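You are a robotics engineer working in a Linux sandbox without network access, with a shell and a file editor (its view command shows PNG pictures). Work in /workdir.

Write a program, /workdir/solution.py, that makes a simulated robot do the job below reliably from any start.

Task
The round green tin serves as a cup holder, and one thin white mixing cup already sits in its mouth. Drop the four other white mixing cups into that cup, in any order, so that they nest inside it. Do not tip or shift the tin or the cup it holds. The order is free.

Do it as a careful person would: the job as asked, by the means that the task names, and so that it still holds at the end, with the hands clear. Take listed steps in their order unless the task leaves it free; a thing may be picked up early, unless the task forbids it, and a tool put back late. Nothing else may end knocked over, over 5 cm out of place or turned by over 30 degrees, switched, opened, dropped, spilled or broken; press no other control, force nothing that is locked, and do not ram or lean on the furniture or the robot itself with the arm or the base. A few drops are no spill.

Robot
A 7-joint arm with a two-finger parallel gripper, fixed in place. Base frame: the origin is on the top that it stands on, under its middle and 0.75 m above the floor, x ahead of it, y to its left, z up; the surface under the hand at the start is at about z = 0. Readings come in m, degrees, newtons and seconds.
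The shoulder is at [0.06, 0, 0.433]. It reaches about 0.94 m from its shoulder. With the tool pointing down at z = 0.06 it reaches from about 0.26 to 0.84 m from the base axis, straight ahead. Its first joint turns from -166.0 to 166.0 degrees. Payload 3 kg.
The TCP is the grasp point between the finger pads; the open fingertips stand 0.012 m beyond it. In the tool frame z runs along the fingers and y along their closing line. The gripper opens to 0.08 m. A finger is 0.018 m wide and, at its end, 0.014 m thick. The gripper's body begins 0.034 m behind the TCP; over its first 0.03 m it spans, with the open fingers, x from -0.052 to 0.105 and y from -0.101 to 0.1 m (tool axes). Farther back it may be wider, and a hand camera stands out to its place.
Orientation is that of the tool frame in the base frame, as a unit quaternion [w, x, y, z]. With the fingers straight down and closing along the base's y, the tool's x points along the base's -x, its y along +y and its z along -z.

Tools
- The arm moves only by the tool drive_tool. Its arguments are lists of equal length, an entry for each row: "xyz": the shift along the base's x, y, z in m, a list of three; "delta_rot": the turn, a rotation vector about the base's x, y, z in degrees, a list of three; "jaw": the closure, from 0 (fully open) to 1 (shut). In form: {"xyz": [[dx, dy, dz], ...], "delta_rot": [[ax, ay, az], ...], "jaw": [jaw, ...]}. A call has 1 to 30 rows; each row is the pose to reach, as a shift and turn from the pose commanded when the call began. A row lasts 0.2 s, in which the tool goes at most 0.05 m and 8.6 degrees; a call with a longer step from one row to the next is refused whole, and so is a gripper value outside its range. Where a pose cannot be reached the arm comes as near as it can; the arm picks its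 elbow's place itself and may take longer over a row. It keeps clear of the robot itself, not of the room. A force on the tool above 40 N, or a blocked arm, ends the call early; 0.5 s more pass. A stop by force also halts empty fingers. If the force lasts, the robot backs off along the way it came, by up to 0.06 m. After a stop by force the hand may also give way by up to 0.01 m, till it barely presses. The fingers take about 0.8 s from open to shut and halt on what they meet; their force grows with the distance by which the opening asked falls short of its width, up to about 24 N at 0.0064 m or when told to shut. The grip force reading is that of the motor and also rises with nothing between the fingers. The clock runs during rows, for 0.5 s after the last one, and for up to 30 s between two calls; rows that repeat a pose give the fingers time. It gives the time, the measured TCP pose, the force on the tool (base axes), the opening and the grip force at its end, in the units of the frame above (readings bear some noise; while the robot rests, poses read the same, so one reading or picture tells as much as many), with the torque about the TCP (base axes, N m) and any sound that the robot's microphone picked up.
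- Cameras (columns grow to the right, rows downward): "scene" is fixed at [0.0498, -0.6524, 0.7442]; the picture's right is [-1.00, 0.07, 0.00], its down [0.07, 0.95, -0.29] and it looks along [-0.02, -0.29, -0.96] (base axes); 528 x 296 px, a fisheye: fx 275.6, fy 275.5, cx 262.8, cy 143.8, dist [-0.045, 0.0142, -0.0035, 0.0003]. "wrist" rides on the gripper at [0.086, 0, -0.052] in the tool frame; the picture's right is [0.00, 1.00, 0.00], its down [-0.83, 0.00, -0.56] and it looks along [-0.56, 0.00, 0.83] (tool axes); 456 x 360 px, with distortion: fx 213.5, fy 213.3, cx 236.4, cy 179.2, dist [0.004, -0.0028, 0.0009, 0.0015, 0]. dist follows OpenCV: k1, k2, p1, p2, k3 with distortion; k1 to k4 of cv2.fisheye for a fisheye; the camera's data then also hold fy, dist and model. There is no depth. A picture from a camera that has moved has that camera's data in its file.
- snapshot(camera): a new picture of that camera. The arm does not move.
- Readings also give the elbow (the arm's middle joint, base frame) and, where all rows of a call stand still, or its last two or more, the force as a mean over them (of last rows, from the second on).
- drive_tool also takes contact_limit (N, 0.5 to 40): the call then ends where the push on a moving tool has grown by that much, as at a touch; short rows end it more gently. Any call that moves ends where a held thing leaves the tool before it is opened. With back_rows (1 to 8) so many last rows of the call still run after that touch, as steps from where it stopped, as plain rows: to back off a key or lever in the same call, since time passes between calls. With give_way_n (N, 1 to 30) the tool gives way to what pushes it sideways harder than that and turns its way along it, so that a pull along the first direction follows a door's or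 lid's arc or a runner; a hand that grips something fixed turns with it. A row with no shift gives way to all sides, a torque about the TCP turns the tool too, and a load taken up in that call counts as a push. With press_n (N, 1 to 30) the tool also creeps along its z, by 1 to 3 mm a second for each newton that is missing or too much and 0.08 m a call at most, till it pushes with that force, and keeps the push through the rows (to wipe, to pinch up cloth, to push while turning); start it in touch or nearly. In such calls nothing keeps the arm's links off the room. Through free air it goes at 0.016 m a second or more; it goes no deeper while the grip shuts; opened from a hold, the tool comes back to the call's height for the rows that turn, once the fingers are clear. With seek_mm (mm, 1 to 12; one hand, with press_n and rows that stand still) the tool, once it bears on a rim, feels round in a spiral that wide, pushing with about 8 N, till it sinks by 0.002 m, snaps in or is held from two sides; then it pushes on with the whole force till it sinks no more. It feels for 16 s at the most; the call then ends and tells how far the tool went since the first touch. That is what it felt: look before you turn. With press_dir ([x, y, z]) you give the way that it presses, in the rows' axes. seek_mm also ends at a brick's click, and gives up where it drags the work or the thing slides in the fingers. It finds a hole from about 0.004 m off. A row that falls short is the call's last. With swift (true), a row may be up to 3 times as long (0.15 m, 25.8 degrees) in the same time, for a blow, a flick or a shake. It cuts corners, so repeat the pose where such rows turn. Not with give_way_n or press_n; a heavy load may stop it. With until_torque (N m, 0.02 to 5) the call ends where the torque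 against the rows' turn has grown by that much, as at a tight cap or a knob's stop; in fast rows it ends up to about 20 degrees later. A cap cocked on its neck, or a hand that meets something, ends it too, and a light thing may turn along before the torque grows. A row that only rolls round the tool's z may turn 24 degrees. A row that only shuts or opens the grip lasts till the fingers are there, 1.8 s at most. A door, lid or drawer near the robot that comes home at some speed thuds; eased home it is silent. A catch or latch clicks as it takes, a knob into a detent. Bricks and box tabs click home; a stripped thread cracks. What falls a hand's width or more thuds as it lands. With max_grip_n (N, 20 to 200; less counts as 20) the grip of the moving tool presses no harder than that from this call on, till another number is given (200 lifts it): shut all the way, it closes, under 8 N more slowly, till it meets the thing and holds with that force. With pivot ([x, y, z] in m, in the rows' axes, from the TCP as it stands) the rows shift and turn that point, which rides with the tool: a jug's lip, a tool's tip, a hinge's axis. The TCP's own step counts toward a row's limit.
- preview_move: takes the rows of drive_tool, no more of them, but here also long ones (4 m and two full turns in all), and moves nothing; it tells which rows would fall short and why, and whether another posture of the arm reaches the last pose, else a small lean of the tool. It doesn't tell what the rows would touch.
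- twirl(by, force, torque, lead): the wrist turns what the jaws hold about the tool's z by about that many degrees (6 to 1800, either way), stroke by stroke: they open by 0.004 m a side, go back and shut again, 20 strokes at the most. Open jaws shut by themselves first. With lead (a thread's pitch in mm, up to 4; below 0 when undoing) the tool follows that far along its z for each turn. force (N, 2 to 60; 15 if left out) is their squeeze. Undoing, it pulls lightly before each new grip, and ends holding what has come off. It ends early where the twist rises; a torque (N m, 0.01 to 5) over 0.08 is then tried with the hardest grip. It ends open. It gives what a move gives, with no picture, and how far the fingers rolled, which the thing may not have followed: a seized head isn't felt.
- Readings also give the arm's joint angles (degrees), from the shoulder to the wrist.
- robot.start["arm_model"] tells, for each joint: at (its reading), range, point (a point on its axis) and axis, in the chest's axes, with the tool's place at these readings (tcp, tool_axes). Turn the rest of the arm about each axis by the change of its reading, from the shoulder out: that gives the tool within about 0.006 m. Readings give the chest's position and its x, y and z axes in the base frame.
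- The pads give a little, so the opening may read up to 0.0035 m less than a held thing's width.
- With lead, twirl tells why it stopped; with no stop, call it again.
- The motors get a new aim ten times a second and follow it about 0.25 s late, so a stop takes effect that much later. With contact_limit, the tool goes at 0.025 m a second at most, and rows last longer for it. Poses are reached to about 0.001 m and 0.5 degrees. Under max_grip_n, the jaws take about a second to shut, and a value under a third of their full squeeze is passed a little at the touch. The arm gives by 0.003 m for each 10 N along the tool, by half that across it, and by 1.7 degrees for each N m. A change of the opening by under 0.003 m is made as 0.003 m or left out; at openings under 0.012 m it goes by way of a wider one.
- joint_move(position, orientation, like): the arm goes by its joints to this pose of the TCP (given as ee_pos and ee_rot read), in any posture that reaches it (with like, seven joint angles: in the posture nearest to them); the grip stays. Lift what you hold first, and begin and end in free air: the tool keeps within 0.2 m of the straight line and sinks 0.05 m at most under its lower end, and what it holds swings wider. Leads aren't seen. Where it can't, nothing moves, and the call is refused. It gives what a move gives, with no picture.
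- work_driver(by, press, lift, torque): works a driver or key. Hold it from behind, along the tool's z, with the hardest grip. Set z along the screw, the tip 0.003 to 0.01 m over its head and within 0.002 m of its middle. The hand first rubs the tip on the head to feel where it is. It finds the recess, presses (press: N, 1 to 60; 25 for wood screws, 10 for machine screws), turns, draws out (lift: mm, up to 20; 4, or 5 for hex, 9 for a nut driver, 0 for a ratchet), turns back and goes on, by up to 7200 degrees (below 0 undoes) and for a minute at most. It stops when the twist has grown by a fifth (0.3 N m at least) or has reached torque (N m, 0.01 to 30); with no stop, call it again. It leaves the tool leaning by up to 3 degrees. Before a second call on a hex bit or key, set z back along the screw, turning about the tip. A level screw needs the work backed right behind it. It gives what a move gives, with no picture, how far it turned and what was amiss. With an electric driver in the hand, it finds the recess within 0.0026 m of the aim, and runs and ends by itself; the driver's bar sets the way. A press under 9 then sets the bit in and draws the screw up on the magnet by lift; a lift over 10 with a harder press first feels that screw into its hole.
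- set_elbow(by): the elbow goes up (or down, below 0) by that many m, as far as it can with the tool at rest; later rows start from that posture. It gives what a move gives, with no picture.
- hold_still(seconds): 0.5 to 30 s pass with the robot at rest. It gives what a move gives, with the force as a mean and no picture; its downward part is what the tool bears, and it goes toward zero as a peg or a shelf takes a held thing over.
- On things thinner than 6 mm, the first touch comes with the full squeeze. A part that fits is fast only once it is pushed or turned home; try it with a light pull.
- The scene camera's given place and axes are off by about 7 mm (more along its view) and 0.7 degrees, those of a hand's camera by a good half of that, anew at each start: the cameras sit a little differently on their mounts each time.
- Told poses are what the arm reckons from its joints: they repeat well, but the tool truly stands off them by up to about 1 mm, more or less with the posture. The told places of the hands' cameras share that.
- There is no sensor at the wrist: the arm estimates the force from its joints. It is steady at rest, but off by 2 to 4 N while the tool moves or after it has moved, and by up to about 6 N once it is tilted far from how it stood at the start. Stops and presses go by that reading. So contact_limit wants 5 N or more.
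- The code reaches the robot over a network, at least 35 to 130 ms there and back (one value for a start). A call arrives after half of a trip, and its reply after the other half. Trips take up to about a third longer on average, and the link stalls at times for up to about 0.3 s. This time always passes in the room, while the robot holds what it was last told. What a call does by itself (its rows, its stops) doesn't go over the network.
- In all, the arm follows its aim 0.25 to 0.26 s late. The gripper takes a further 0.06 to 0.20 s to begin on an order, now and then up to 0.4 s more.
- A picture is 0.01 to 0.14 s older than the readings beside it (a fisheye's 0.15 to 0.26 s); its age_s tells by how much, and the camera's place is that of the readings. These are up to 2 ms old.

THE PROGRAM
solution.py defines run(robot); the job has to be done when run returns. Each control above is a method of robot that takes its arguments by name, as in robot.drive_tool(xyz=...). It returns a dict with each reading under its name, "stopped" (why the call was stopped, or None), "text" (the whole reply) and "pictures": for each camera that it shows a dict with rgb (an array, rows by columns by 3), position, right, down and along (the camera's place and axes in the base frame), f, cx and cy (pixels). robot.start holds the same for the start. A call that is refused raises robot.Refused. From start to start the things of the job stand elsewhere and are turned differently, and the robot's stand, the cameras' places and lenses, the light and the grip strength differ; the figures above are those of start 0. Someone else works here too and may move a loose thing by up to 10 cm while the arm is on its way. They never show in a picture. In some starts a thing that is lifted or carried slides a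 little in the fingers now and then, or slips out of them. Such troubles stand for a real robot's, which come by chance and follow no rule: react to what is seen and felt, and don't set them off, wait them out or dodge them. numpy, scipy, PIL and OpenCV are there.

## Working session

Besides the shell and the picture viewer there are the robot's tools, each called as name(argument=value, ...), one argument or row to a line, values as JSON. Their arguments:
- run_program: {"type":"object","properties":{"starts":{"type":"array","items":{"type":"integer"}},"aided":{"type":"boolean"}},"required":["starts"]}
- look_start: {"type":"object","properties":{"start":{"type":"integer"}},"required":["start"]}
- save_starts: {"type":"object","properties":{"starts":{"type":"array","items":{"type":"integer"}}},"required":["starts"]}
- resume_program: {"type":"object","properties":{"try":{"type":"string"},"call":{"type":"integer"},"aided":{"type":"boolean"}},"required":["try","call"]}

Start 0 reads:
time_s: 0.0
ee_pos: [-0.0714, -0.4575, 0.4259]
ee_rot: [0.0, 0.0, 1.0, 0.0]
contact_force: [0.0, 0.0, 0.0]
moment: [0.0, 0.0, 0.0]
width: 0.0799
grasp_force: 0.0
joint angles: [-104.8, -11.8, -1.1, 132.7, -0.2, 59.2, -105.8]
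elbow: [0.054, -0.015, 0.7589]
chest position: [0.0, -0.0001, 0.433]
chest axes: [[1.0, -0.0002, 0.0], [0.0002, 1.0, 0.0], [0.0, 0.0, 1.0]]
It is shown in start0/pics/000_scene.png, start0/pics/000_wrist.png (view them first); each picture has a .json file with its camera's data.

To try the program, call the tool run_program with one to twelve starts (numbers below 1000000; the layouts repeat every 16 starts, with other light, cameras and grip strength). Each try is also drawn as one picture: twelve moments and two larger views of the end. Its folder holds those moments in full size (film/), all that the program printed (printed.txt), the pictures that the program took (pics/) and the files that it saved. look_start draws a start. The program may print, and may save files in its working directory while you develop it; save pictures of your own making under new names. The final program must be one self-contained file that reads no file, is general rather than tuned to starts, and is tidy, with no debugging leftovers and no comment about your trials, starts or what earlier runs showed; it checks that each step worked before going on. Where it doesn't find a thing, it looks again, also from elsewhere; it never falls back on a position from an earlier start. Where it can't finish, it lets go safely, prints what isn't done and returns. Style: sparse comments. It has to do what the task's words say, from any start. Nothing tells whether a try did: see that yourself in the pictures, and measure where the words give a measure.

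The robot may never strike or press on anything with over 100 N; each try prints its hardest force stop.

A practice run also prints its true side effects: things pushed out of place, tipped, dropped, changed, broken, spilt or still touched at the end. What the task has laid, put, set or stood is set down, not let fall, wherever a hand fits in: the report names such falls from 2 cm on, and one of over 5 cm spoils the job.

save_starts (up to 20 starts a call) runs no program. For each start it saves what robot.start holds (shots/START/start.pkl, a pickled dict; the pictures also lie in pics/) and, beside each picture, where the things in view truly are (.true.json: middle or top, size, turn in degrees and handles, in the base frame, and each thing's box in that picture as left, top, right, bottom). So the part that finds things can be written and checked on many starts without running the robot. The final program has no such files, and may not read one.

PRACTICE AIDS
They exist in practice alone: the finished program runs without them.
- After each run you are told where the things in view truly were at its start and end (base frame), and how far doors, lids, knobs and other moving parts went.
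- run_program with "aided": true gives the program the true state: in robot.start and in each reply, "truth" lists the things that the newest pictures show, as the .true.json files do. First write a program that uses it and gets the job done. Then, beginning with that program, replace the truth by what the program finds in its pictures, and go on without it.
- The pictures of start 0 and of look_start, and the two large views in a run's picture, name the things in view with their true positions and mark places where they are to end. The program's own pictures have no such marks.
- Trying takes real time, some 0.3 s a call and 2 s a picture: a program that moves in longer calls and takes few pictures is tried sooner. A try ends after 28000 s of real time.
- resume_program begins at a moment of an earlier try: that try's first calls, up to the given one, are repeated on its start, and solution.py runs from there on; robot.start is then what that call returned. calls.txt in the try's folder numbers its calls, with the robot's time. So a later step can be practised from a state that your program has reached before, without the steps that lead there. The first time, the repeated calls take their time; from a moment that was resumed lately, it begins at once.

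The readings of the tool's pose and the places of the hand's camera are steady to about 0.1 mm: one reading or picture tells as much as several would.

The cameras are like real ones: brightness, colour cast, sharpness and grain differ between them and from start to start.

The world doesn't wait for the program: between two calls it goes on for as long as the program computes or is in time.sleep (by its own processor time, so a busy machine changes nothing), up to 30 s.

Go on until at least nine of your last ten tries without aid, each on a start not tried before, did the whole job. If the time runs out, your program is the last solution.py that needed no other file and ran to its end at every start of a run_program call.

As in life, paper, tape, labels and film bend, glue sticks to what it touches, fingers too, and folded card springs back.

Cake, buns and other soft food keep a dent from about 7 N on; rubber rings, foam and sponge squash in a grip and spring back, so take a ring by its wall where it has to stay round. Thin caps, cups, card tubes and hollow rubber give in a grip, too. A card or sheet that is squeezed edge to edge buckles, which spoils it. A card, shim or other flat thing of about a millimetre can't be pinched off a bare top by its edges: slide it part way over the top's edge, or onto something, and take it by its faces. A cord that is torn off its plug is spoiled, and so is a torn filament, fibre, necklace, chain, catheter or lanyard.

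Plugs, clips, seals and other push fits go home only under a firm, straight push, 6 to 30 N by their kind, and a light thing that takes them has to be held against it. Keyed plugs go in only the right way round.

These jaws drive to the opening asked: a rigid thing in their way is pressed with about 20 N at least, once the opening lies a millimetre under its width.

```bash
cd /workdir; ls -laR . | head -50; cat start0/pics/*.json; nproc; python3 -c "import cv2,numpy,scipy,sys;print(cv2.__version__,numpy.__version__,scipy.__version__,sys.version)"
```

```text
.:
total 16
drwxr-xr-x  4 agent agent 4096 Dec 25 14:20 .
drwxr-xr-x 22 root  root  4096 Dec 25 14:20 ..
drwxr-xr-x  2 agent agent 4096 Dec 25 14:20 pics
drwxr-xr-x  3 agent agent 4096 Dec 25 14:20 start0

./pics:
total 8
drwxr-xr-x 2 agent agent 4096 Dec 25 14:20 .
drwxr-xr-x 4 agent agent 4096 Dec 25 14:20 ..

./start0:
total 12
drwxr-xr-x 3 agent agent 4096 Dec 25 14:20 .
drwxr-xr-x 4 agent agent 4096 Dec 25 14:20 ..
drwxr-xr-x 2 agent agent 4096 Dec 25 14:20 pics

./start0/pics:
total 484
drwxr-xr-x 2 agent agent   4096 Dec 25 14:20 .
drwxr-xr-x 3 agent agent   4096 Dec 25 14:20 ..
-rw-r--r-- 1 agent agent    275 Jan  1  1970 000_scene.json
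-rw-r--r-- 1 agent agent 234233 Jan  1  1970 000_scene.png
-rw-r--r-- 1 agent agent    274 Jan  1  1970 000_wrist.json
-rw-r--r-- 1 agent agent 237834 Jan  1  1970 000_wrist.png
{"position": [0.0498, -0.6524, 0.7442], "right": [-0.9974, 0.0723, 0.0], "down": [0.0692, 0.9542, -0.2911], "along": [-0.0211, -0.2903, -0.9567], "f": 275.6, "cx": 262.8, "cy": 143.8, "fy": 275.5, "dist": [-0.045, 0.0142, -0.0035, 0.0003], "model": "fisheye", "age_s": 0.188}{"position": [-0.1566, -0.4579, 0.4782], "right": [-0.0005, 1.0, 0.0017], "down": [0.8272, -0.0006, 0.5619], "along": [0.5619, 0.0017, -0.8272], "f": 213.5, "cx": 236.4, "cy": 179.2, "fy": 213.3, "dist": [0.004, -0.0028, 0.0009, 0.0015, 0], "model": "radial", "age_s": 0.11}2
4.12.0 2.3.5 1.16.1 3.13.15 (main, Aug  5 2026, 12:25:43) [GCC 15.3.0]
```

View /workdir/start0/pics/000_scene.png

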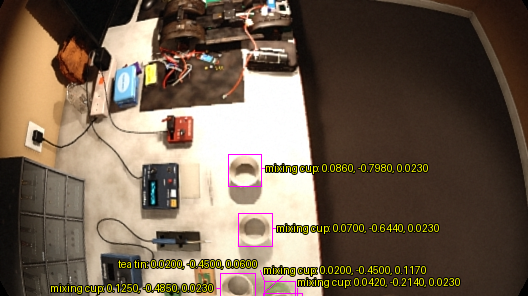

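View /workdir/start0/pics/000_wrist.png

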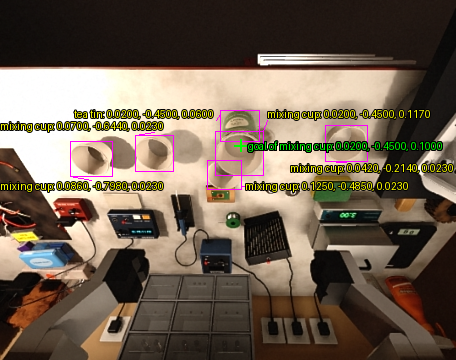

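save_starts(
  starts=[0,1,2,3,4,5,6,7,8,9,10,11,12,13,14,15],
)

```text
shots/0: start.pkl, pics/000_scene.true.json, pics/000_wrist.true.json
shots/1: start.pkl, pics/000_scene.true.json, pics/000_wrist.true.json
shots/2: start.pkl, pics/000_scene.true.json, pics/000_wrist.true.json
shots/3: start.pkl, pics/000_scene.true.json, pics/000_wrist.true.json
shots/4: start.pkl, pics/000_scene.true.json, pics/000_wrist.true.json
shots/5: start.pkl, pics/000_scene.true.json, pics/000_wrist.true.json
shots/6: start.pkl, pics/000_scene.true.json, pics/000_wrist.true.json
shots/7: start.pkl, pics/000_scene.true.json, pics/000_wrist.true.json
shots/8: start.pkl, pics/000_scene.true.json, pics/000_wrist.true.json
shots/9: start.pkl, pics/000_scene.true.json, pics/000_wrist.true.json
shots/10: start.pkl, pics/000_scene.true.json, pics/000_wrist.true.json
shots/11: start.pkl, pics/000_scene.true.json, pics/000_wrist.true.json
shots/12: start.pkl, pics/000_scene.true.json, pics/000_wrist.true.json
shots/13: start.pkl, pics/000_scene.true.json, pics/000_wrist.true.json
shots/14: start.pkl, pics/000_scene.true.json, pics/000_wrist.true.json
shots/15: start.pkl, pics/000_scene.true.json, pics/000_wrist.true.json
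```

```bash
cd /workdir; ls -R shots | head -30; cat shots/0/pics/*.true.json; python3 -c "
import pickle
d=pickle.load(open('shots/0/start.pkl','rb'))
for k,v in d.items():
    if k!='pictures': print(k,v)
for k,v in d['pictures'].items(): print(k,{a:(b if a!='rgb' else b.shape) for a,b in v.items()})
"
```

```text
shots:
0
1
10
11
12
13
14
15
2
3
4
5
6
7
8
9

shots/0:
pics
start.pkl

shots/0/pics:
000_scene.json
000_scene.png
000_scene.true.json
000_wrist.json
000_wrist.png
000_wrist.true.json

{"time_s": 0.0, "things": [{"name": "mixing cup", "centre": [0.125, -0.485, 0.023], "size": [0.082, 0.082, 0.046], "yaw": -83.0, "tilt": 0, "foot_top_z": [0.0, 0.046], "box": [220, 273, 255, 305]}, {"name": "cup", "top": [0.02, -0.45, 0.1], "size": [0.042, 0.042], "yaw": -90.0}, {"name": "mixing cup", "centre": [0.042, -0.214, 0.023], "size": [0.082, 0.082, 0.046], "yaw": -168.0, "tilt": 0, "foot_top_z": [0.0, 0.046], "box": [261, 357, 293, 383]}, {"name": "mixing cup", "centre": [0.07, -0.644, 0.023], "size": [0.082, 0.082, 0.046], "yaw": 56.0, "tilt": 0, "foot_top_z": [0.0, 0.046], "box": [238, 213, 272, 246]}, {"name": "mixing cup", "centre": [0.086, -0.798, 0.023], "size": [0.082, 0.082, 0.046], "yaw": -86.0, "tilt": 0, "foot_top_z": [0.0, 0.046], "box": [228, 154, 261, 186]}, {"name": "mixing cup", "centre": [0.02, -0.45, 0.117], "size": [0.082, 0.082, 0.046], "yaw": -90.0, "tilt": 0, "foot_top_z": [0.094, 0.14], "box": [263, 293, 302, 326]}, {"name": "tea tin", "centre": [0.02, -0.45, 0.06], "size": [0.078, 0.078, 0.119], "yaw": -90.0, "tilt": 0, "foot_top_z": [0.0, 0.119], "box": [264, 281, 295, 303]}]}{"time_s": 0.0, "things": [{"name": "mixing cup", "centre": [0.125, -0.485, 0.023], "size": [0.082, 0.082, 0.046], "yaw": -83.0, "tilt": 0, "foot_top_z": [0.0, 0.046], "box":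 [207, 160, 241, 189]}, {"name": "cup", "top": [0.02, -0.45, 0.1], "size": [0.042, 0.042], "yaw": -90.0}, {"name": "mixing cup", "centre": [0.042, -0.214, 0.023], "size": [0.082, 0.082, 0.046], "yaw": -168.0, "tilt": 0, "foot_top_z": [0.0, 0.046], "box": [325, 125, 367, 161]}, {"name": "mixing cup", "centre": [0.07, -0.644, 0.023], "size": [0.082, 0.082, 0.046], "yaw": 56.0, "tilt": 0, "foot_top_z": [0.0, 0.046], "box": [135, 135, 173, 171]}, {"name": "mixing cup", "centre": [0.086, -0.798, 0.023], "size": [0.082, 0.082, 0.046], "yaw": -86.0, "tilt": 0, "foot_top_z": [0.0, 0.046], "box": [70, 141, 112, 176]}, {"name": "mixing cup", "centre": [0.02, -0.45, 0.117], "size": [0.082, 0.082, 0.046], "yaw": -90.0, "tilt": 0, "foot_top_z": [0.094, 0.14], "box": [215, 131, 263, 175]}, {"name": "tea tin", "centre": [0.02, -0.45, 0.06], "size": [0.078, 0.078, 0.119], "yaw": -90.0, "tilt": 0, "foot_top_z": [0.0, 0.119], "box": [220, 110, 259, 141]}]}stopped None
text time_s: 0.0
ee_pos: [-0.0714, -0.4575, 0.4259]
ee_rot: [0.0, 0.0, 1.0, 0.0]
contact_force: [0.0, 0.0, 0.0]
moment: [0.0, 0.0, 0.0]
width: 0.0799
grasp_force: 0.0
joint angles: [-104.8, -11.8, -1.1, 132.7, -0.2, 59.2, -105.8]
elbow: [0.054, -0.015, 0.7589]
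chest position: [0.0, -0.0001, 0.433]
chest axes: [[1.0, -0.0002, 0.0], [0.0002, 1.0, 0.0], [0.0, 0.0, 1.0]]
time_s 0.0
ee_pos [-0.0714, -0.4575, 0.4259]
ee_rot [0.0, 0.0, 1.0, 0.0]
contact_force [0.0, 0.0, 0.0]
moment [0.0, 0.0, 0.0]
width 0.0799
grasp_force 0.0
joint angles [-104.8, -11.8, -1.1, 132.7, -0.2, 59.2, -105.8]
elbow [0.054, -0.015, 0.7589]
chest position [0.0, -0.0001, 0.433]
chest axes [[1.0, -0.0002, 0.0], [0.0002, 1.0, 0.0], [0.0, 0.0, 1.0]]
arm_model {'at': [-104.83, -11.8, -1.13, 132.66, -0.24, 59.18, -105.82], 'range': [[-164.0, 164.0], [-99.0, 99.0], [-164.0, 164.0], [6.0, 174.0], [-164.0, 164.0], [-33.0, 179.0], [-209.0, 119.0]], 'point': [[0.06, 0.0, 0.0], [0.06, 0.0, 0.0], [0.0765, 0.0625, 0.3094], [0.0543, -0.0152, 0.3262], [-0.0473, -0.3729, 0.2], [-0.0473, -0.3729, 0.2], [-0.0713, -0.4575, 0.093]], 'axis': [[0.0, 0.0, 1.0], [0.9667, -0.256, 0.0], [0.0524, 0.1977, 0.9789], [0.9616, -0.2746, 0.004], [-0.2337, -0.8259, -0.513], [0.9622, -0.2725, 0.0004], [0.0006, 0.0008, -1.0]], 'slides': [False, False, False, False, False, False, False], 'tcp': [-0.0712, -0.4575, -0.007], 'tool_axes': [[-1.0, -0.0001, -0.0006], [-0.0001, 1.0, 0.0008], [0.0006, 0.0008, -1.0]]}
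scene {'position': array([ 0.0498, -0.6524,  0.7442]), 'right': array([-0.9974,  0.0723,  0.    ]), 'down': array([ 0.0692,  0.9542, -0.2911]), 'along': array([-0.0211, -0.2903, -0.9567]), 'f': 275.6, 'cx': 262.8, 'cy': 143.8, 'fy': 275.5, 'dist': array([-0.045 ,  0.0142, -0.0035,  0.0003]), 'model': 'fisheye', 'age_s': 0.188, 'rgb': (296, 528, 3)}
wrist {'position': array([-0.1566, -0.4579,  0.4782]), 'right': array([-5.0e-04,  1.0e+00,  1.7e-03]), 'down': array([ 8.272e-01, -6.000e-04,  5.619e-01]), 'along': array([ 0.5619,  0.0017, -0.8272]), 'f': 213.5, 'cx': 236.4, 'cy': 179.2, 'fy': 213.3, 'dist': array([ 0.004 , -0.0028,  0.0009,  0.0015,  0.    ]), 'model': 'radial', 'age_s': 0.11, 'rgb': (360, 456, 3)}
```

```bash
cd /workdir; mkdir -p v; cat > show.py <<'E'
import pickle,json,cv2,numpy as np
W=[];S=[]
for s in range(16):
    d=pickle.load(open(f'shots/{s}/start.pkl','rb'))
    t=json.load(open(f'shots/{s}/pics/000_wrist.true.json'))['things']
    print(s,d['ee_pos'],d['ee_rot'],d['joint angles'],d['chest position'], d['pictures']['scene']['position'], d['pictures']['wrist']['f'])
    for x in t:
        print('    ',x['name'],x.get('centre',x.get('top')),x['size'],x.get('foot_top_z'),x.get('tilt'))
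    W.append(d['pictures']['wrist']['rgb']);S.append(d['pictures']['scene']['rgb'])
for n,L in(('w',W),('s',S)):
    g=np.vstack([np.hstack(L[i*4:i*4+4]) for i in range(4)])
    cv2.imwrite(f'v/{n}.png',g[...,::-1])
E
python3 show.py
```

```text
0 [-0.0714, -0.4575, 0.4259] [0.0, 0.0, 1.0, 0.0] [-104.8, -11.8, -1.1, 132.7, -0.2, 59.2, -105.8] [0.0, -0.0001, 0.433] [ 0.0498 -0.6524  0.7442] 213.5
     mixing cup [0.125, -0.485, 0.023] [0.082, 0.082, 0.046] [0.0, 0.046] 0
     cup [0.02, -0.45, 0.1] [0.042, 0.042] None None
     mixing cup [0.042, -0.214, 0.023] [0.082, 0.082, 0.046] [0.0, 0.046] 0
     mixing cup [0.07, -0.644, 0.023] [0.082, 0.082, 0.046] [0.0, 0.046] 0
     mixing cup [0.086, -0.798, 0.023] [0.082, 0.082, 0.046] [0.0, 0.046] 0
     mixing cup [0.02, -0.45, 0.117] [0.082, 0.082, 0.046] [0.094, 0.14] 0
     tea tin [0.02, -0.45, 0.06] [0.078, 0.078, 0.119] [0.0, 0.119] 0
1 [0.3662, -0.2763, 0.4279] [0.0, 0.0, 1.0, 0.0] [-14.7, -25.9, -25.5, 143.1, -12.4, 61.1, -31.8] [-0.0001, 0.0001, 0.433] [ 0.0498 -0.4945  0.586 ] 213.5
     mixing cup [0.578, -0.043, 0.023] [0.082, 0.082, 0.046] [0.0, 0.046] 0
     cup [0.45, 0.02, 0.1] [0.042, 0.042] None None
     mixing cup [0.242, -0.052, 0.023] [0.082, 0.082, 0.046] [0.0, 0.046] 0
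     mixing cup [0.694, 0.112, 0.023] [0.082, 0.082, 0.046] [0.0, 0.046] 0
     mixing cup [0.868, 0.041, 0.023] [0.082, 0.082, 0.046] [0.0, 0.046] 0
     mixing cup [0.45, 0.02, 0.117] [0.082, 0.082, 0.046] [0.094, 0.14] 0
2 [0.4749, -0.0958, 0.344] [0.0, 0.0, 1.0, 0.0] [4.6, -14.4, -17.8, 147.9, -6.0, 46.0, -8.5] [0.0, 0.0, 0.433] [ 0.0522 -0.4947  0.5862] 213.5
     mixing cup [0.594, -0.063, 0.023] [0.082, 0.082, 0.046] [0.0, 0.046] 0
     cup [0.45, 0.02, 0.1] [0.042, 0.042] None None
     mixing cup [0.261, -0.06, 0.023] [0.082, 0.082, 0.046] [0.0, 0.046] 0
     mixing cup [0.688, 0.113, 0.023] [0.082, 0.082, 0.046] [0.0, 0.046] 0
     mixing cup [0.821, 0.049, 0.023] [0.082, 0.082, 0.046] [0.0, 0.046] 0
     mixing cup [0.45, 0.02, 0.117] [0.082, 0.082, 0.046] [0.094, 0.14] 0
     tea tin [0.45, 0.02, 0.06] [0.078, 0.078, 0.119] [0.0, 0.119] 0
3 [0.354, -0.1991, 0.4196] [0.0, -0.001, 1.0, 0.0] [-22.4, -34.6, -11.1, 153.0, -7.1, 61.4, -28.2] [0.0, -0.0, 0.4327] [ 0.2219 -0.6461  0.7451] 213.5
     mixing cup [0.319, -0.404, 0.023] [0.082, 0.082, 0.046] [0.0, 0.046] 0
     cup [0.297, -0.269, 0.1] [0.042, 0.042] None None
     mixing cup [0.119, -0.167, 0.023] [0.082, 0.082, 0.046] [0.0, 0.046] 0
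     mixing cup [0.472, -0.343, 0.023] [0.082, 0.082, 0.046] [0.0, 0.046] 0
     mixing cup [0.473, -0.517, 0.023] [0.082, 0.082, 0.046] [0.0, 0.046] 0
     mixing cup [0.297, -0.269, 0.117] [0.082, 0.082, 0.046] [0.094, 0.14] 0Traceback (most recent call last):
  File "/workdir/show.py", line 8, in <module>
    print('    ',x['name'],x.get('centre',x.get('top')),x['size'],x.get('foot_top_z'),x.get('tilt'))
                                                        ~^^^^^^^^
KeyError: 'size'
```

View /workdir/v/w.png

```text
The path /workdir/v/w.png does not exist. Please provide a valid path.
```

View /workdir/v/s.png

```text
The path /workdir/v/s.png does not exist. Please provide a valid path.
```

```bash
cd /workdir; sed -i "s/x\['size'\]/x.get('size')/" show.py; python3 show.py; cat shots/3/pics/000_wrist.true.json
```

```text
0 [-0.0714, -0.4575, 0.4259] [0.0, 0.0, 1.0, 0.0] [-104.8, -11.8, -1.1, 132.7, -0.2, 59.2, -105.8] [0.0, -0.0001, 0.433] [ 0.0498 -0.6524  0.7442] 213.5
     mixing cup [0.125, -0.485, 0.023] [0.082, 0.082, 0.046] [0.0, 0.046] 0
     cup [0.02, -0.45, 0.1] [0.042, 0.042] None None
     mixing cup [0.042, -0.214, 0.023] [0.082, 0.082, 0.046] [0.0, 0.046] 0
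     mixing cup [0.07, -0.644, 0.023] [0.082, 0.082, 0.046] [0.0, 0.046] 0
     mixing cup [0.086, -0.798, 0.023] [0.082, 0.082, 0.046] [0.0, 0.046] 0
     mixing cup [0.02, -0.45, 0.117] [0.082, 0.082, 0.046] [0.094, 0.14] 0
     tea tin [0.02, -0.45, 0.06] [0.078, 0.078, 0.119] [0.0, 0.119] 0
1 [0.3662, -0.2763, 0.4279] [0.0, 0.0, 1.0, 0.0] [-14.7, -25.9, -25.5, 143.1, -12.4, 61.1, -31.8] [-0.0001, 0.0001, 0.433] [ 0.0498 -0.4945  0.586 ] 213.5
     mixing cup [0.578, -0.043, 0.023] [0.082, 0.082, 0.046] [0.0, 0.046] 0
     cup [0.45, 0.02, 0.1] [0.042, 0.042] None None
     mixing cup [0.242, -0.052, 0.023] [0.082, 0.082, 0.046] [0.0, 0.046] 0
     mixing cup [0.694, 0.112, 0.023] [0.082, 0.082, 0.046] [0.0, 0.046] 0
     mixing cup [0.868, 0.041, 0.023] [0.082, 0.082, 0.046] [0.0, 0.046] 0
     mixing cup [0.45, 0.02, 0.117] [0.082, 0.082, 0.046] [0.094, 0.14] 0
2 [0.4749, -0.0958, 0.344] [0.0, 0.0, 1.0, 0.0] [4.6, -14.4, -17.8, 147.9, -6.0, 46.0, -8.5] [0.0, 0.0, 0.433] [ 0.0522 -0.4947  0.5862] 213.5
     mixing cup [0.594, -0.063, 0.023] [0.082, 0.082, 0.046] [0.0, 0.046] 0
     cup [0.45, 0.02, 0.1] [0.042, 0.042] None None
     mixing cup [0.261, -0.06, 0.023] [0.082, 0.082, 0.046] [0.0, 0.046] 0
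     mixing cup [0.688, 0.113, 0.023] [0.082, 0.082, 0.046] [0.0, 0.046] 0
     mixing cup [0.821, 0.049, 0.023] [0.082, 0.082, 0.046] [0.0, 0.046] 0
     mixing cup [0.45, 0.02, 0.117] [0.082, 0.082, 0.046] [0.094, 0.14] 0
     tea tin [0.45, 0.02, 0.06] [0.078, 0.078, 0.119] [0.0, 0.119] 0
3 [0.354, -0.1991, 0.4196] [0.0, -0.001, 1.0, 0.0] [-22.4, -34.6, -11.1, 153.0, -7.1, 61.4, -28.2] [0.0, -0.0, 0.4327] [ 0.2219 -0.6461  0.7451] 213.5
     mixing cup [0.319, -0.404, 0.023] [0.082, 0.082, 0.046] [0.0, 0.046] 0
     cup [0.297, -0.269, 0.1] [0.042, 0.042] None None
     mixing cup [0.119, -0.167, 0.023] [0.082, 0.082, 0.046] [0.0, 0.046] 0
     mixing cup [0.472, -0.343, 0.023] [0.082, 0.082, 0.046] [0.0, 0.046] 0
     mixing cup [0.473, -0.517, 0.023] [0.082, 0.082, 0.046] [0.0, 0.046] 0
     mixing cup [0.297, -0.269, 0.117] [0.082, 0.082, 0.046] [0.094, 0.14] 0
     fume fan switch [0.457, 0.003, 0.143] None None None
     tea tin [0.297, -0.269, 0.06] [0.078, 0.078, 0.119] [0.0, 0.119] 0
     fume fan rotor [0.459, 0.006, 0.07] None None None
     small gear [0.357, -0.081, 0.008] [0.035, 0.035, 0.015] [0.0, 0.015] 0
     circuit board jig [0.47, -0.166, 0.007] [0.08, 0.056, 0.015] [0.0, 0.015] 0
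     fume fan [0.46, 0.007, 0.065] [0.12, 0.07, 0.13] [0.0, 0.13] 0
     large gear [0.318, -0.035, 0.008] [0.045, 0.045, 0.015] [0.0, 0.015] 0
4 [0.3774, -0.3372, 0.3739] [0.0, 0.0, 1.0, 0.0] [-46.5, -10.3, -0.2, 139.3, 0.0, 51.0, -46.7] [0.0, 0.0, 0.433] [0.2168 0.4952 0.7462] 213.5
     mixing cup [0.718, -0.041, 0.023] [0.082, 0.082, 0.046] [0.0, 0.046] 0
     cup [0.45, 0.02, 0.1] [0.042, 0.042] None None
     mixing cup [0.379, 0.117, 0.023] [0.082, 0.082, 0.046] [0.0, 0.046] 0
     mixing cup [0.594, 0.089, 0.023] [0.082, 0.082, 0.046] [0.0, 0.046] 0
     mixing cup [0.872, 0.015, 0.023] [0.082, 0.082, 0.046] [0.0, 0.046] 0
5 [0.4884, 0.0271, 0.3467] [0.0, 0.0, 1.0, 0.0] [1.6, -13.5, 2.1, 147.2, 0.7, 46.2, 3.1] [0.0002, -0.0001, 0.433] [ 0.0581 -0.499   0.5922] 213.5
     mixing cup [0.785, -0.054, 0.023] [0.082, 0.082, 0.046] [0.0, 0.046] 0
     cup [0.45, 0.02, 0.1] [0.042, 0.042] None None
     mixing cup [0.345, 0.11, 0.023] [0.082, 0.082, 0.046] [0.0, 0.046] 0
     mixing cup [0.556, 0.097, 0.023] [0.082, 0.082, 0.046] [0.0, 0.046] 0
     mixing cup [0.798, 0.083, 0.023] [0.082, 0.082, 0.046] [0.0, 0.046] 0
     mixing cup [0.45, 0.02, 0.117] [0.082, 0.082, 0.046] [0.094, 0.14] 0
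     tea tin [0.45, 0.02, 0.06] [0.078, 0.078, 0.119] [0.0, 0.119] 0
     fume fan switch [0.372, 0.325, 0.143] None None None
     circuit board jig [0.5, 0.215, 0.007] [0.08, 0.056, 0.015] [0.0, 0.015] 0
     small gear [0.36, 0.195, 0.008] [0.035, 0.035, 0.015] [0.0, 0.015] 0
     fume fan rotor [0.37, 0.329, 0.07] None None None
     large gear [0.3, 0.2, 0.008] [0.045, 0.045, 0.015] [0.0, 0.015] 0
     soldering iron [0.615, 0.266, 0.033] [0.015, 0.168, 0.014] [0.026, 0.04] 0
     solder reel [0.483, 0.31, 0.013] [0.08, 0.044, 0.026] [0.0, 0.026] 0
     fume fan [0.37, 0.33, 0.065] [0.12, 0.07, 0.13] [0.0, 0.13] 0
     soldering iron rest [0.615, 0.285, 0.021] [0.056, 0.13, 0.042] [0.0, 0.042] 0
6 [0.5282, 0.1848, 0.3911] [0.0, 0.0, 1.0, 0.0] [18.1, -4.9, 3.4, 130.5, 0.4, 54.3, 21.3] [0.0001, 0.0001, 0.4329] [ 0.4046 -0.4976  0.7458] 213.5
     mixing cup [0.605, -0.043, 0.023] [0.082, 0.082, 0.046] [0.0, 0.046] 0
     cup [0.45, 0.02, 0.1] [0.042, 0.042] None None
     mixing cup [0.213, -0.036, 0.023] [0.082, 0.082, 0.046] [0.0, 0.046] 0
     mixing cup [0.57, 0.095, 0.023] [0.082, 0.082, 0.046] [0.0, 0.046] 0
     mixing cup [0.873, -0.018, 0.023] [0.082, 0.082, 0.046] [0.0, 0.046] 0
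     mixing cup [0.45, 0.02, 0.117] [0.082, 0.082, 0.046] [0.094, 0.14] 0
     soldering iron [0.615, 0.266, 0.033] [0.015, 0.168, 0.014] [0.026, 0.04] 0
     fume fan rotor [0.37, 0.329, 0.07] None None None
     tea tin [0.45, 0.02, 0.06] [0.078, 0.078, 0.119] [0.0, 0.119] 0
     circuit board jig [0.5, 0.215, 0.007] [0.08, 0.056, 0.015] [0.0, 0.015] 0
     soldering station switch [0.548, 0.427, 0.077] None None None
     fume fan [0.37, 0.33, 0.065] [0.12, 0.07, 0.13] [0.0, 0.13] 0
     solder reel [0.483, 0.31, 0.013] [0.08, 0.044, 0.026] [0.0, 0.026] 0
     soldering heat dial [0.502, 0.434, 0.075] None None None
     soldering iron rest [0.615, 0.285, 0.021] [0.056, 0.13, 0.042] [0.0, 0.042] 0
     small gear [0.36, 0.195, 0.008] [0.035, 0.035, 0.015] [0.0, 0.015] 0
7 [0.423, 0.0772, 0.3556] [-0.001, 0.0, 1.0, 0.0] [12.9, -25.2, -0.8, 156.4, -0.5, 48.8, 12.5] [-0.0001, 0.0001, 0.433] [0.0569 0.4958 0.5928] 213.5
     mixing cup [0.306, 0.029, 0.023] [0.082, 0.082, 0.046] [0.0, 0.046] 0
     cup [0.45, -0.02, 0.1] [0.042, 0.042] None None
     mixing cup [0.813, -0.009, 0.023] [0.082, 0.082, 0.046] [0.0, 0.046] 0
     mixing cup [0.348, -0.086, 0.023] [0.082, 0.082, 0.046] [0.0, 0.046] 0
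     mixing cup [0.192, -0.112, 0.023] [0.082, 0.082, 0.046] [0.0, 0.046] 0
     mixing cup [0.45, -0.02, 0.117] [0.082, 0.082, 0.046] [0.094, 0.14] 0
     tea tin [0.45, -0.02, 0.06] [0.078, 0.078, 0.119] [0.0, 0.119] 0
8 [0.4897, 0.228, 0.429] [0.0, 0.0, 1.0, 0.0] [24.9, -10.2, 3.0, 130.5, 0.6, 59.7, 27.5] [0.0001, 0.0001, 0.433] [ 0.2279 -0.4981  0.5924] 213.5
     mixing cup [0.745, 0.01, 0.023] [0.082, 0.082, 0.046] [0.0, 0.046] 0
     cup [0.45, 0.02, 0.1] [0.042, 0.042] None None
     mixing cup [0.446, 0.132, 0.023] [0.082, 0.082, 0.046] [0.0, 0.046] 0
     mixing cup [0.599, 0.005, 0.023] [0.082, 0.082, 0.046] [0.0, 0.046] 0
     mixing cup [0.906, -0.036, 0.023] [0.082, 0.082, 0.046] [0.0, 0.046] 0
     fume fan switch [0.372, 0.325, 0.143] None None None
     mixing cup [0.45, 0.02, 0.117] [0.082, 0.082, 0.046] [0.094, 0.14] 0
     fume fan rotor [0.37, 0.329, 0.07] None None None
     spray can [0.52, 0.56, 0.661] [0.066, 0.066, 0.179] [0.572, 0.751] 0
     soldering station switch [0.548, 0.427, 0.077] None None None
     fume fan [0.37, 0.33, 0.065] [0.12, 0.07, 0.13] [0.0, 0.13] 0
     soldering heat dial [0.502, 0.434, 0.075] None None None
     soldering iron [0.615, 0.266, 0.033] [0.015, 0.168, 0.014] [0.026, 0.04] 0
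     circuit board jig [0.5, 0.215, 0.007] [0.08, 0.056, 0.015] [0.0, 0.015] 0
     solder reel [0.483, 0.31, 0.013] [0.08, 0.044, 0.026] [0.0, 0.026] 0
     tea tin [0.45, 0.02, 0.06] [0.078, 0.078, 0.119] [0.0, 0.119] 0
9 [0.4729, 0.1092, 0.4497] [0.001, 0.001, 1.0, 0.0] [12.4, -21.9, 2.2, 138.8, 0.9, 62.9, 14.1] [-0.0001, 0.0, 0.4329] [ 0.2233 -0.6428  0.7542] 213.5
     mixing cup [0.588, -0.039, 0.023] [0.082, 0.082, 0.046] [0.0, 0.046] 0
     cup [0.45, 0.02, 0.1] [0.042, 0.042] None None
     mixing cup [0.341, 0.0, 0.023] [0.082, 0.082, 0.046] [0.0, 0.046] 0
     mixing cup [0.496, 0.12, 0.023] [0.082, 0.082, 0.046] [0.0, 0.046] 0
     mixing cup [0.764, 0.083, 0.023] [0.082, 0.082, 0.046] [0.0, 0.046] 0
     mixing cup [0.45, 0.02, 0.117] [0.082, 0.082, 0.046] [0.094, 0.14] 0
     fume fan switch [0.372, 0.325, 0.143] None None None
     tea tin [0.45, 0.02, 0.06] [0.078, 0.078, 0.119] [0.0, 0.119] 0
     fume fan rotor [0.37, 0.329, 0.07] None None None
10 [0.4081, -0.2621, 0.4452] [0.0, 0.0, 1.0, 0.0] [-9.0, -22.3, -25.9, 137.5, -10.7, 63.1, -28.3] [0.0001, 0.0002, 0.4331] [ 0.2274 -0.4973  0.5899] 213.5
     mixing cup [0.777, 0.066, 0.023] [0.082, 0.082, 0.046] [0.0, 0.046] 0
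     cup [0.45, 0.02, 0.1] [0.042, 0.042] None None
     mixing cup [0.218, 0.077, 0.023] [0.082, 0.082, 0.046] [0.0, 0.046] 0
     mixing cup [0.584, 0.087, 0.023] [0.082, 0.082, 0.046] [0.0, 0.046] 0
     mixing cup [0.92, 0.12, 0.023] [0.082, 0.082, 0.046] [0.0, 0.046] 0
     mixing cup [0.45, 0.02, 0.117] [0.082, 0.082, 0.046] [0.094, 0.14] 0
11 [0.452, 0.1762, 0.3569] [0.0, 0.0, 1.0, 0.0] [22.0, -14.4, 2.2, 146.4, 0.7, 48.0, 23.6] [-0.0001, 0.0, 0.433] [ 0.2215 -0.6457  0.5853] 213.5
     mixing cup [0.562, -0.057, 0.023] [0.082, 0.082, 0.046] [0.0, 0.046] 0
     cup [0.45, 0.02, 0.1] [0.042, 0.042] None None
     mixing cup [0.234, 0.031, 0.023] [0.082, 0.082, 0.046] [0.0, 0.046] 0
     mixing cup [0.587, 0.078, 0.023] [0.082, 0.082, 0.046] [0.0, 0.046] 0
     mixing cup [0.745, 0.109, 0.023] [0.082, 0.082, 0.046] [0.0, 0.046] 0
     fume fan switch [0.372, 0.325, 0.143] None None None
     mixing cup [0.45, 0.02, 0.117] [0.082, 0.082, 0.046] [0.094, 0.14] 0
     fume fan rotor [0.37, 0.329, 0.07] None None None
     tea tin [0.45, 0.02, 0.06] [0.078, 0.078, 0.119] [0.0, 0.119] 0
     fume fan [0.37, 0.33, 0.065] [0.12, 0.07, 0.13] [0.0, 0.13] 0
     circuit board jig [0.5, 0.215, 0.007] [0.08, 0.056, 0.015] [0.0, 0.015] 0
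     small gear [0.36, 0.195, 0.008] [0.035, 0.035, 0.015] [0.0, 0.015] 0
     solder reel [0.483, 0.31, 0.013] [0.08, 0.044, 0.026] [0.0, 0.026] 0
     soldering iron [0.615, 0.266, 0.033] [0.015, 0.168, 0.014] [0.026, 0.04] 0
     large gear [0.3, 0.2, 0.008] [0.045, 0.045, 0.015] [0.0, 0.015] 0
     soldering heat dial [0.502, 0.434, 0.075] None None None
12 [0.427, -0.0389, 0.4497] [-0.001, 0.0, 1.0, 0.0] [-1.4, -32.9, -4.2, 147.6, -2.5, 65.3, -3.8] [-0.0001, -0.0001, 0.4328] [ 0.2218 -0.6423  0.754 ] 213.5
     mixing cup [0.583, -0.053, 0.023] [0.082, 0.082, 0.046] [0.0, 0.046] 0
     cup [0.45, 0.02, 0.1] [0.042, 0.042] None None
     mixing cup [0.322, -0.069, 0.023] [0.082, 0.082, 0.046] [0.0, 0.046] 0
     mixing cup [0.584, 0.112, 0.023] [0.082, 0.082, 0.046] [0.0, 0.046] 0
     mixing cup [0.776, 0.098, 0.023] [0.082, 0.082, 0.046] [0.0, 0.046] 0
     mixing cup [0.45, 0.02, 0.117] [0.082, 0.082, 0.046] [0.094, 0.14] 0
     tea tin [0.45, 0.02, 0.06] [0.078, 0.078, 0.119] [0.0, 0.119] 0
13 [0.2737, -0.2963, 0.4208] [0.0, 0.0, 1.0, 0.0] [-53.3, -32.0, -0.8, 151.5, -0.5, 60.5, -53.8] [0.0001, -0.0002, 0.4331] [ 0.403  -0.6468  0.7451] 213.5
     mixing cup [0.328, -0.419, 0.023] [0.082, 0.082, 0.046] [0.0, 0.046] 0
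     cup [0.297, -0.269, 0.1] [0.042, 0.042] None None
     mixing cup [0.112, -0.201, 0.023] [0.082, 0.082, 0.046] [0.0, 0.046] 0
     mixing cup [0.457, -0.377, 0.023] [0.082, 0.082, 0.046] [0.0, 0.046] 0
     mixing cup [0.695, -0.532, 0.023] [0.082, 0.082, 0.046] [0.0, 0.046] 0
     mixing cup [0.297, -0.269, 0.117] [0.082, 0.082, 0.046] [0.094, 0.14] 0
     tea tin [0.297, -0.269, 0.06] [0.078, 0.078, 0.119] [0.0, 0.119] 0
     fume fan switch [0.457, 0.003, 0.143] None None None
14 [0.3804, -0.3922, 0.3906] [0.0, -0.001, 1.0, -0.001] [-48.9, -4.4, -1.8, 130.1, -0.2, 54.2, -50.6] [-0.0001, 0.0002, 0.433] [ 0.0508 -0.5034  0.7447] 213.5
     mixing cup [0.07, -0.681, 0.023] [0.082, 0.082, 0.046] [0.0, 0.046] 0
     cup [0.02, -0.45, 0.1] [0.042, 0.042] None None
     mixing cup [0.082, -0.201, 0.023] [0.082, 0.082, 0.046] [0.0, 0.046] 0
     mixing cup [0.068, -0.558, 0.023] [0.082, 0.082, 0.046] [0.0, 0.046] 0
     mixing cup [0.112, -0.863, 0.023] [0.082, 0.082, 0.046] [0.0, 0.046] 0
     fume fan switch [0.325, -0.372, 0.143] None None None
     fume fan rotor [0.329, -0.371, 0.07] None None None
     soldering heat dial [0.434, -0.502, 0.075] None None None
     spray can [0.56, -0.52, 0.661] [0.066, 0.066, 0.179] [0.572, 0.751] 0
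     fume fan [0.33, -0.37, 0.065] [0.12, 0.07, 0.13] [0.0, 0.13] 0
     soldering station switch [0.427, -0.548, 0.077] None None None
     top left parts cabinet drawer [0.691, -0.471, 0.233] None None None
     shock absorber [0.681, -0.451, 0.213] [0.087, 0.017, 0.014] [0.206, 0.221] 0
     ultrasonic bath lid [0.33, -0.14, 0.146] [0.176, 0.116, 0.04] [0.126, 0.166] 0
     shock absorber [0.681, -0.491, 0.213] [0.087, 0.017, 0.014] [0.206, 0.221] 0
     spray can [0.56, -0.6, 0.661] [0.066, 0.066, 0.179] [0.572, 0.751] 0
15 [0.4214, 0.1006, 0.3921] [0.0, 0.001, 1.0, 0.0] [29.2, -28.7, -13.5, 152.7, -7.8, 55.6, 21.8] [-0.0001, 0.0001, 0.4329] [0.2261 0.6447 0.7508] 213.5
     mixing cup [0.48, 0.4, 0.023] [0.082, 0.082, 0.046] [0.0, 0.046] 0
     cup [0.304, 0.332, 0.1] [0.042, 0.042] None None
     mixing cup [0.236, 0.206, 0.023] [0.082, 0.082, 0.046] [0.0, 0.046] 0
     mixing cup [0.383, 0.489, 0.023] [0.082, 0.082, 0.046] [0.0, 0.046] 0
     mixing cup [0.596, 0.694, 0.023] [0.082, 0.082, 0.046] [0.0, 0.046] 0
     mixing cup [0.304, 0.332, 0.117] [0.082, 0.082, 0.046] [0.094, 0.14] 0
     tea tin [0.304, 0.332, 0.06] [0.078, 0.078, 0.119] [0.0, 0.119] 0
{"time_s": 0.0, "things": [{"name": "mixing cup", "centre": [0.319, -0.404, 0.023], "size": [0.082, 0.082, 0.046], "yaw": -169.0, "tilt": 0, "foot_top_z": [0.0, 0.046], "box": [100, 40, 150, 93]}, {"name": "cup", "top": [0.297, -0.269, 0.1], "size": [0.042, 0.042], "yaw": -45.0}, {"name": "mixing cup", "centre": [0.119, -0.167, 0.023], "size": [0.082, 0.082, 0.046], "yaw": 40.0, "tilt": 0, "foot_top_z": [0.0, 0.046]}, {"name": "mixing cup", "centre": [0.472, -0.343, 0.023], "size": [0.082, 0.082, 0.046], "yaw": -144.0, "tilt": 0, "foot_top_z": [0.0, 0.046], "box": [153, 127, 193, 164]}, {"name": "mixing cup", "centre":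 [0.473, -0.517, 0.023], "size": [0.082, 0.082, 0.046], "yaw": 107.0, "tilt": 0, "foot_top_z": [0.0, 0.046], "box": [73, 127, 118, 164]}, {"name": "mixing cup", "centre": [0.297, -0.269, 0.117], "size": [0.082, 0.082, 0.046], "yaw": -45.0, "tilt": 0, "foot_top_z": [0.094, 0.14], "box": [157, 21, 221, 92]}, {"name": "fume fan switch", "centre": [0.457, 0.003, 0.143], "handles": [[0.457, 0.002, 0.145]], "moves": "turns", "axis": [-0.91, 0.42, 0.0], "pivot": [0.46, 0.007, 0.13], "now": -22.0, "shut_open": [-22.0, 22.0], "box": [351, 160, 357, 167]}, {"name": "tea tin", "centre": [0.297, -0.269, 0.06], "size": [0.078, 0.078, 0.119], "yaw": -45.0, "tilt": 0, "foot_top_z": [0.0, 0.119], "box": [204, 27, 223, 65]}, {"name": "fume fan rotor", "centre": [0.459, 0.006, 0.07], "moves": "turns", "axis": [0.42, 0.91, 0.0], "pivot": [0.46, 0.007, 0.07], "now": -0.0, "shut_open": [0.0, 360.0], "box": [320, 123, 358, 169]}, {"name": "small gear", "centre": [0.357, -0.081, 0.008], "size": [0.035, 0.035, 0.015], "yaw": -45.0, "tilt": 0, "foot_top_z": [0.0, 0.015], "box": [288, 77, 306, 96]}, {"name": "circuit board jig", "centre": [0.47, -0.166, 0.007], "size": [0.08, 0.056, 0.015], "yaw": -45.0, "tilt": 0, "foot_top_z": [0.0, 0.015], "box": [232, 118, 274, 157]}, {"name": "fume fan", "centre": [0.46, 0.007, 0.065], "size": [0.12, 0.07, 0.13], "yaw": -25.0, "tilt": 0, "foot_top_z": [0.0, 0.13], "box": [302, 106, 384, 188]}, {"name": "large gear", "centre": [0.318, -0.035, 0.008], "size": [0.045, 0.045, 0.015], "yaw": -45.0, "tilt": 0, "foot_top_z": [0.0, 0.015], "box": [311, 52, 336, 78]}]}
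```

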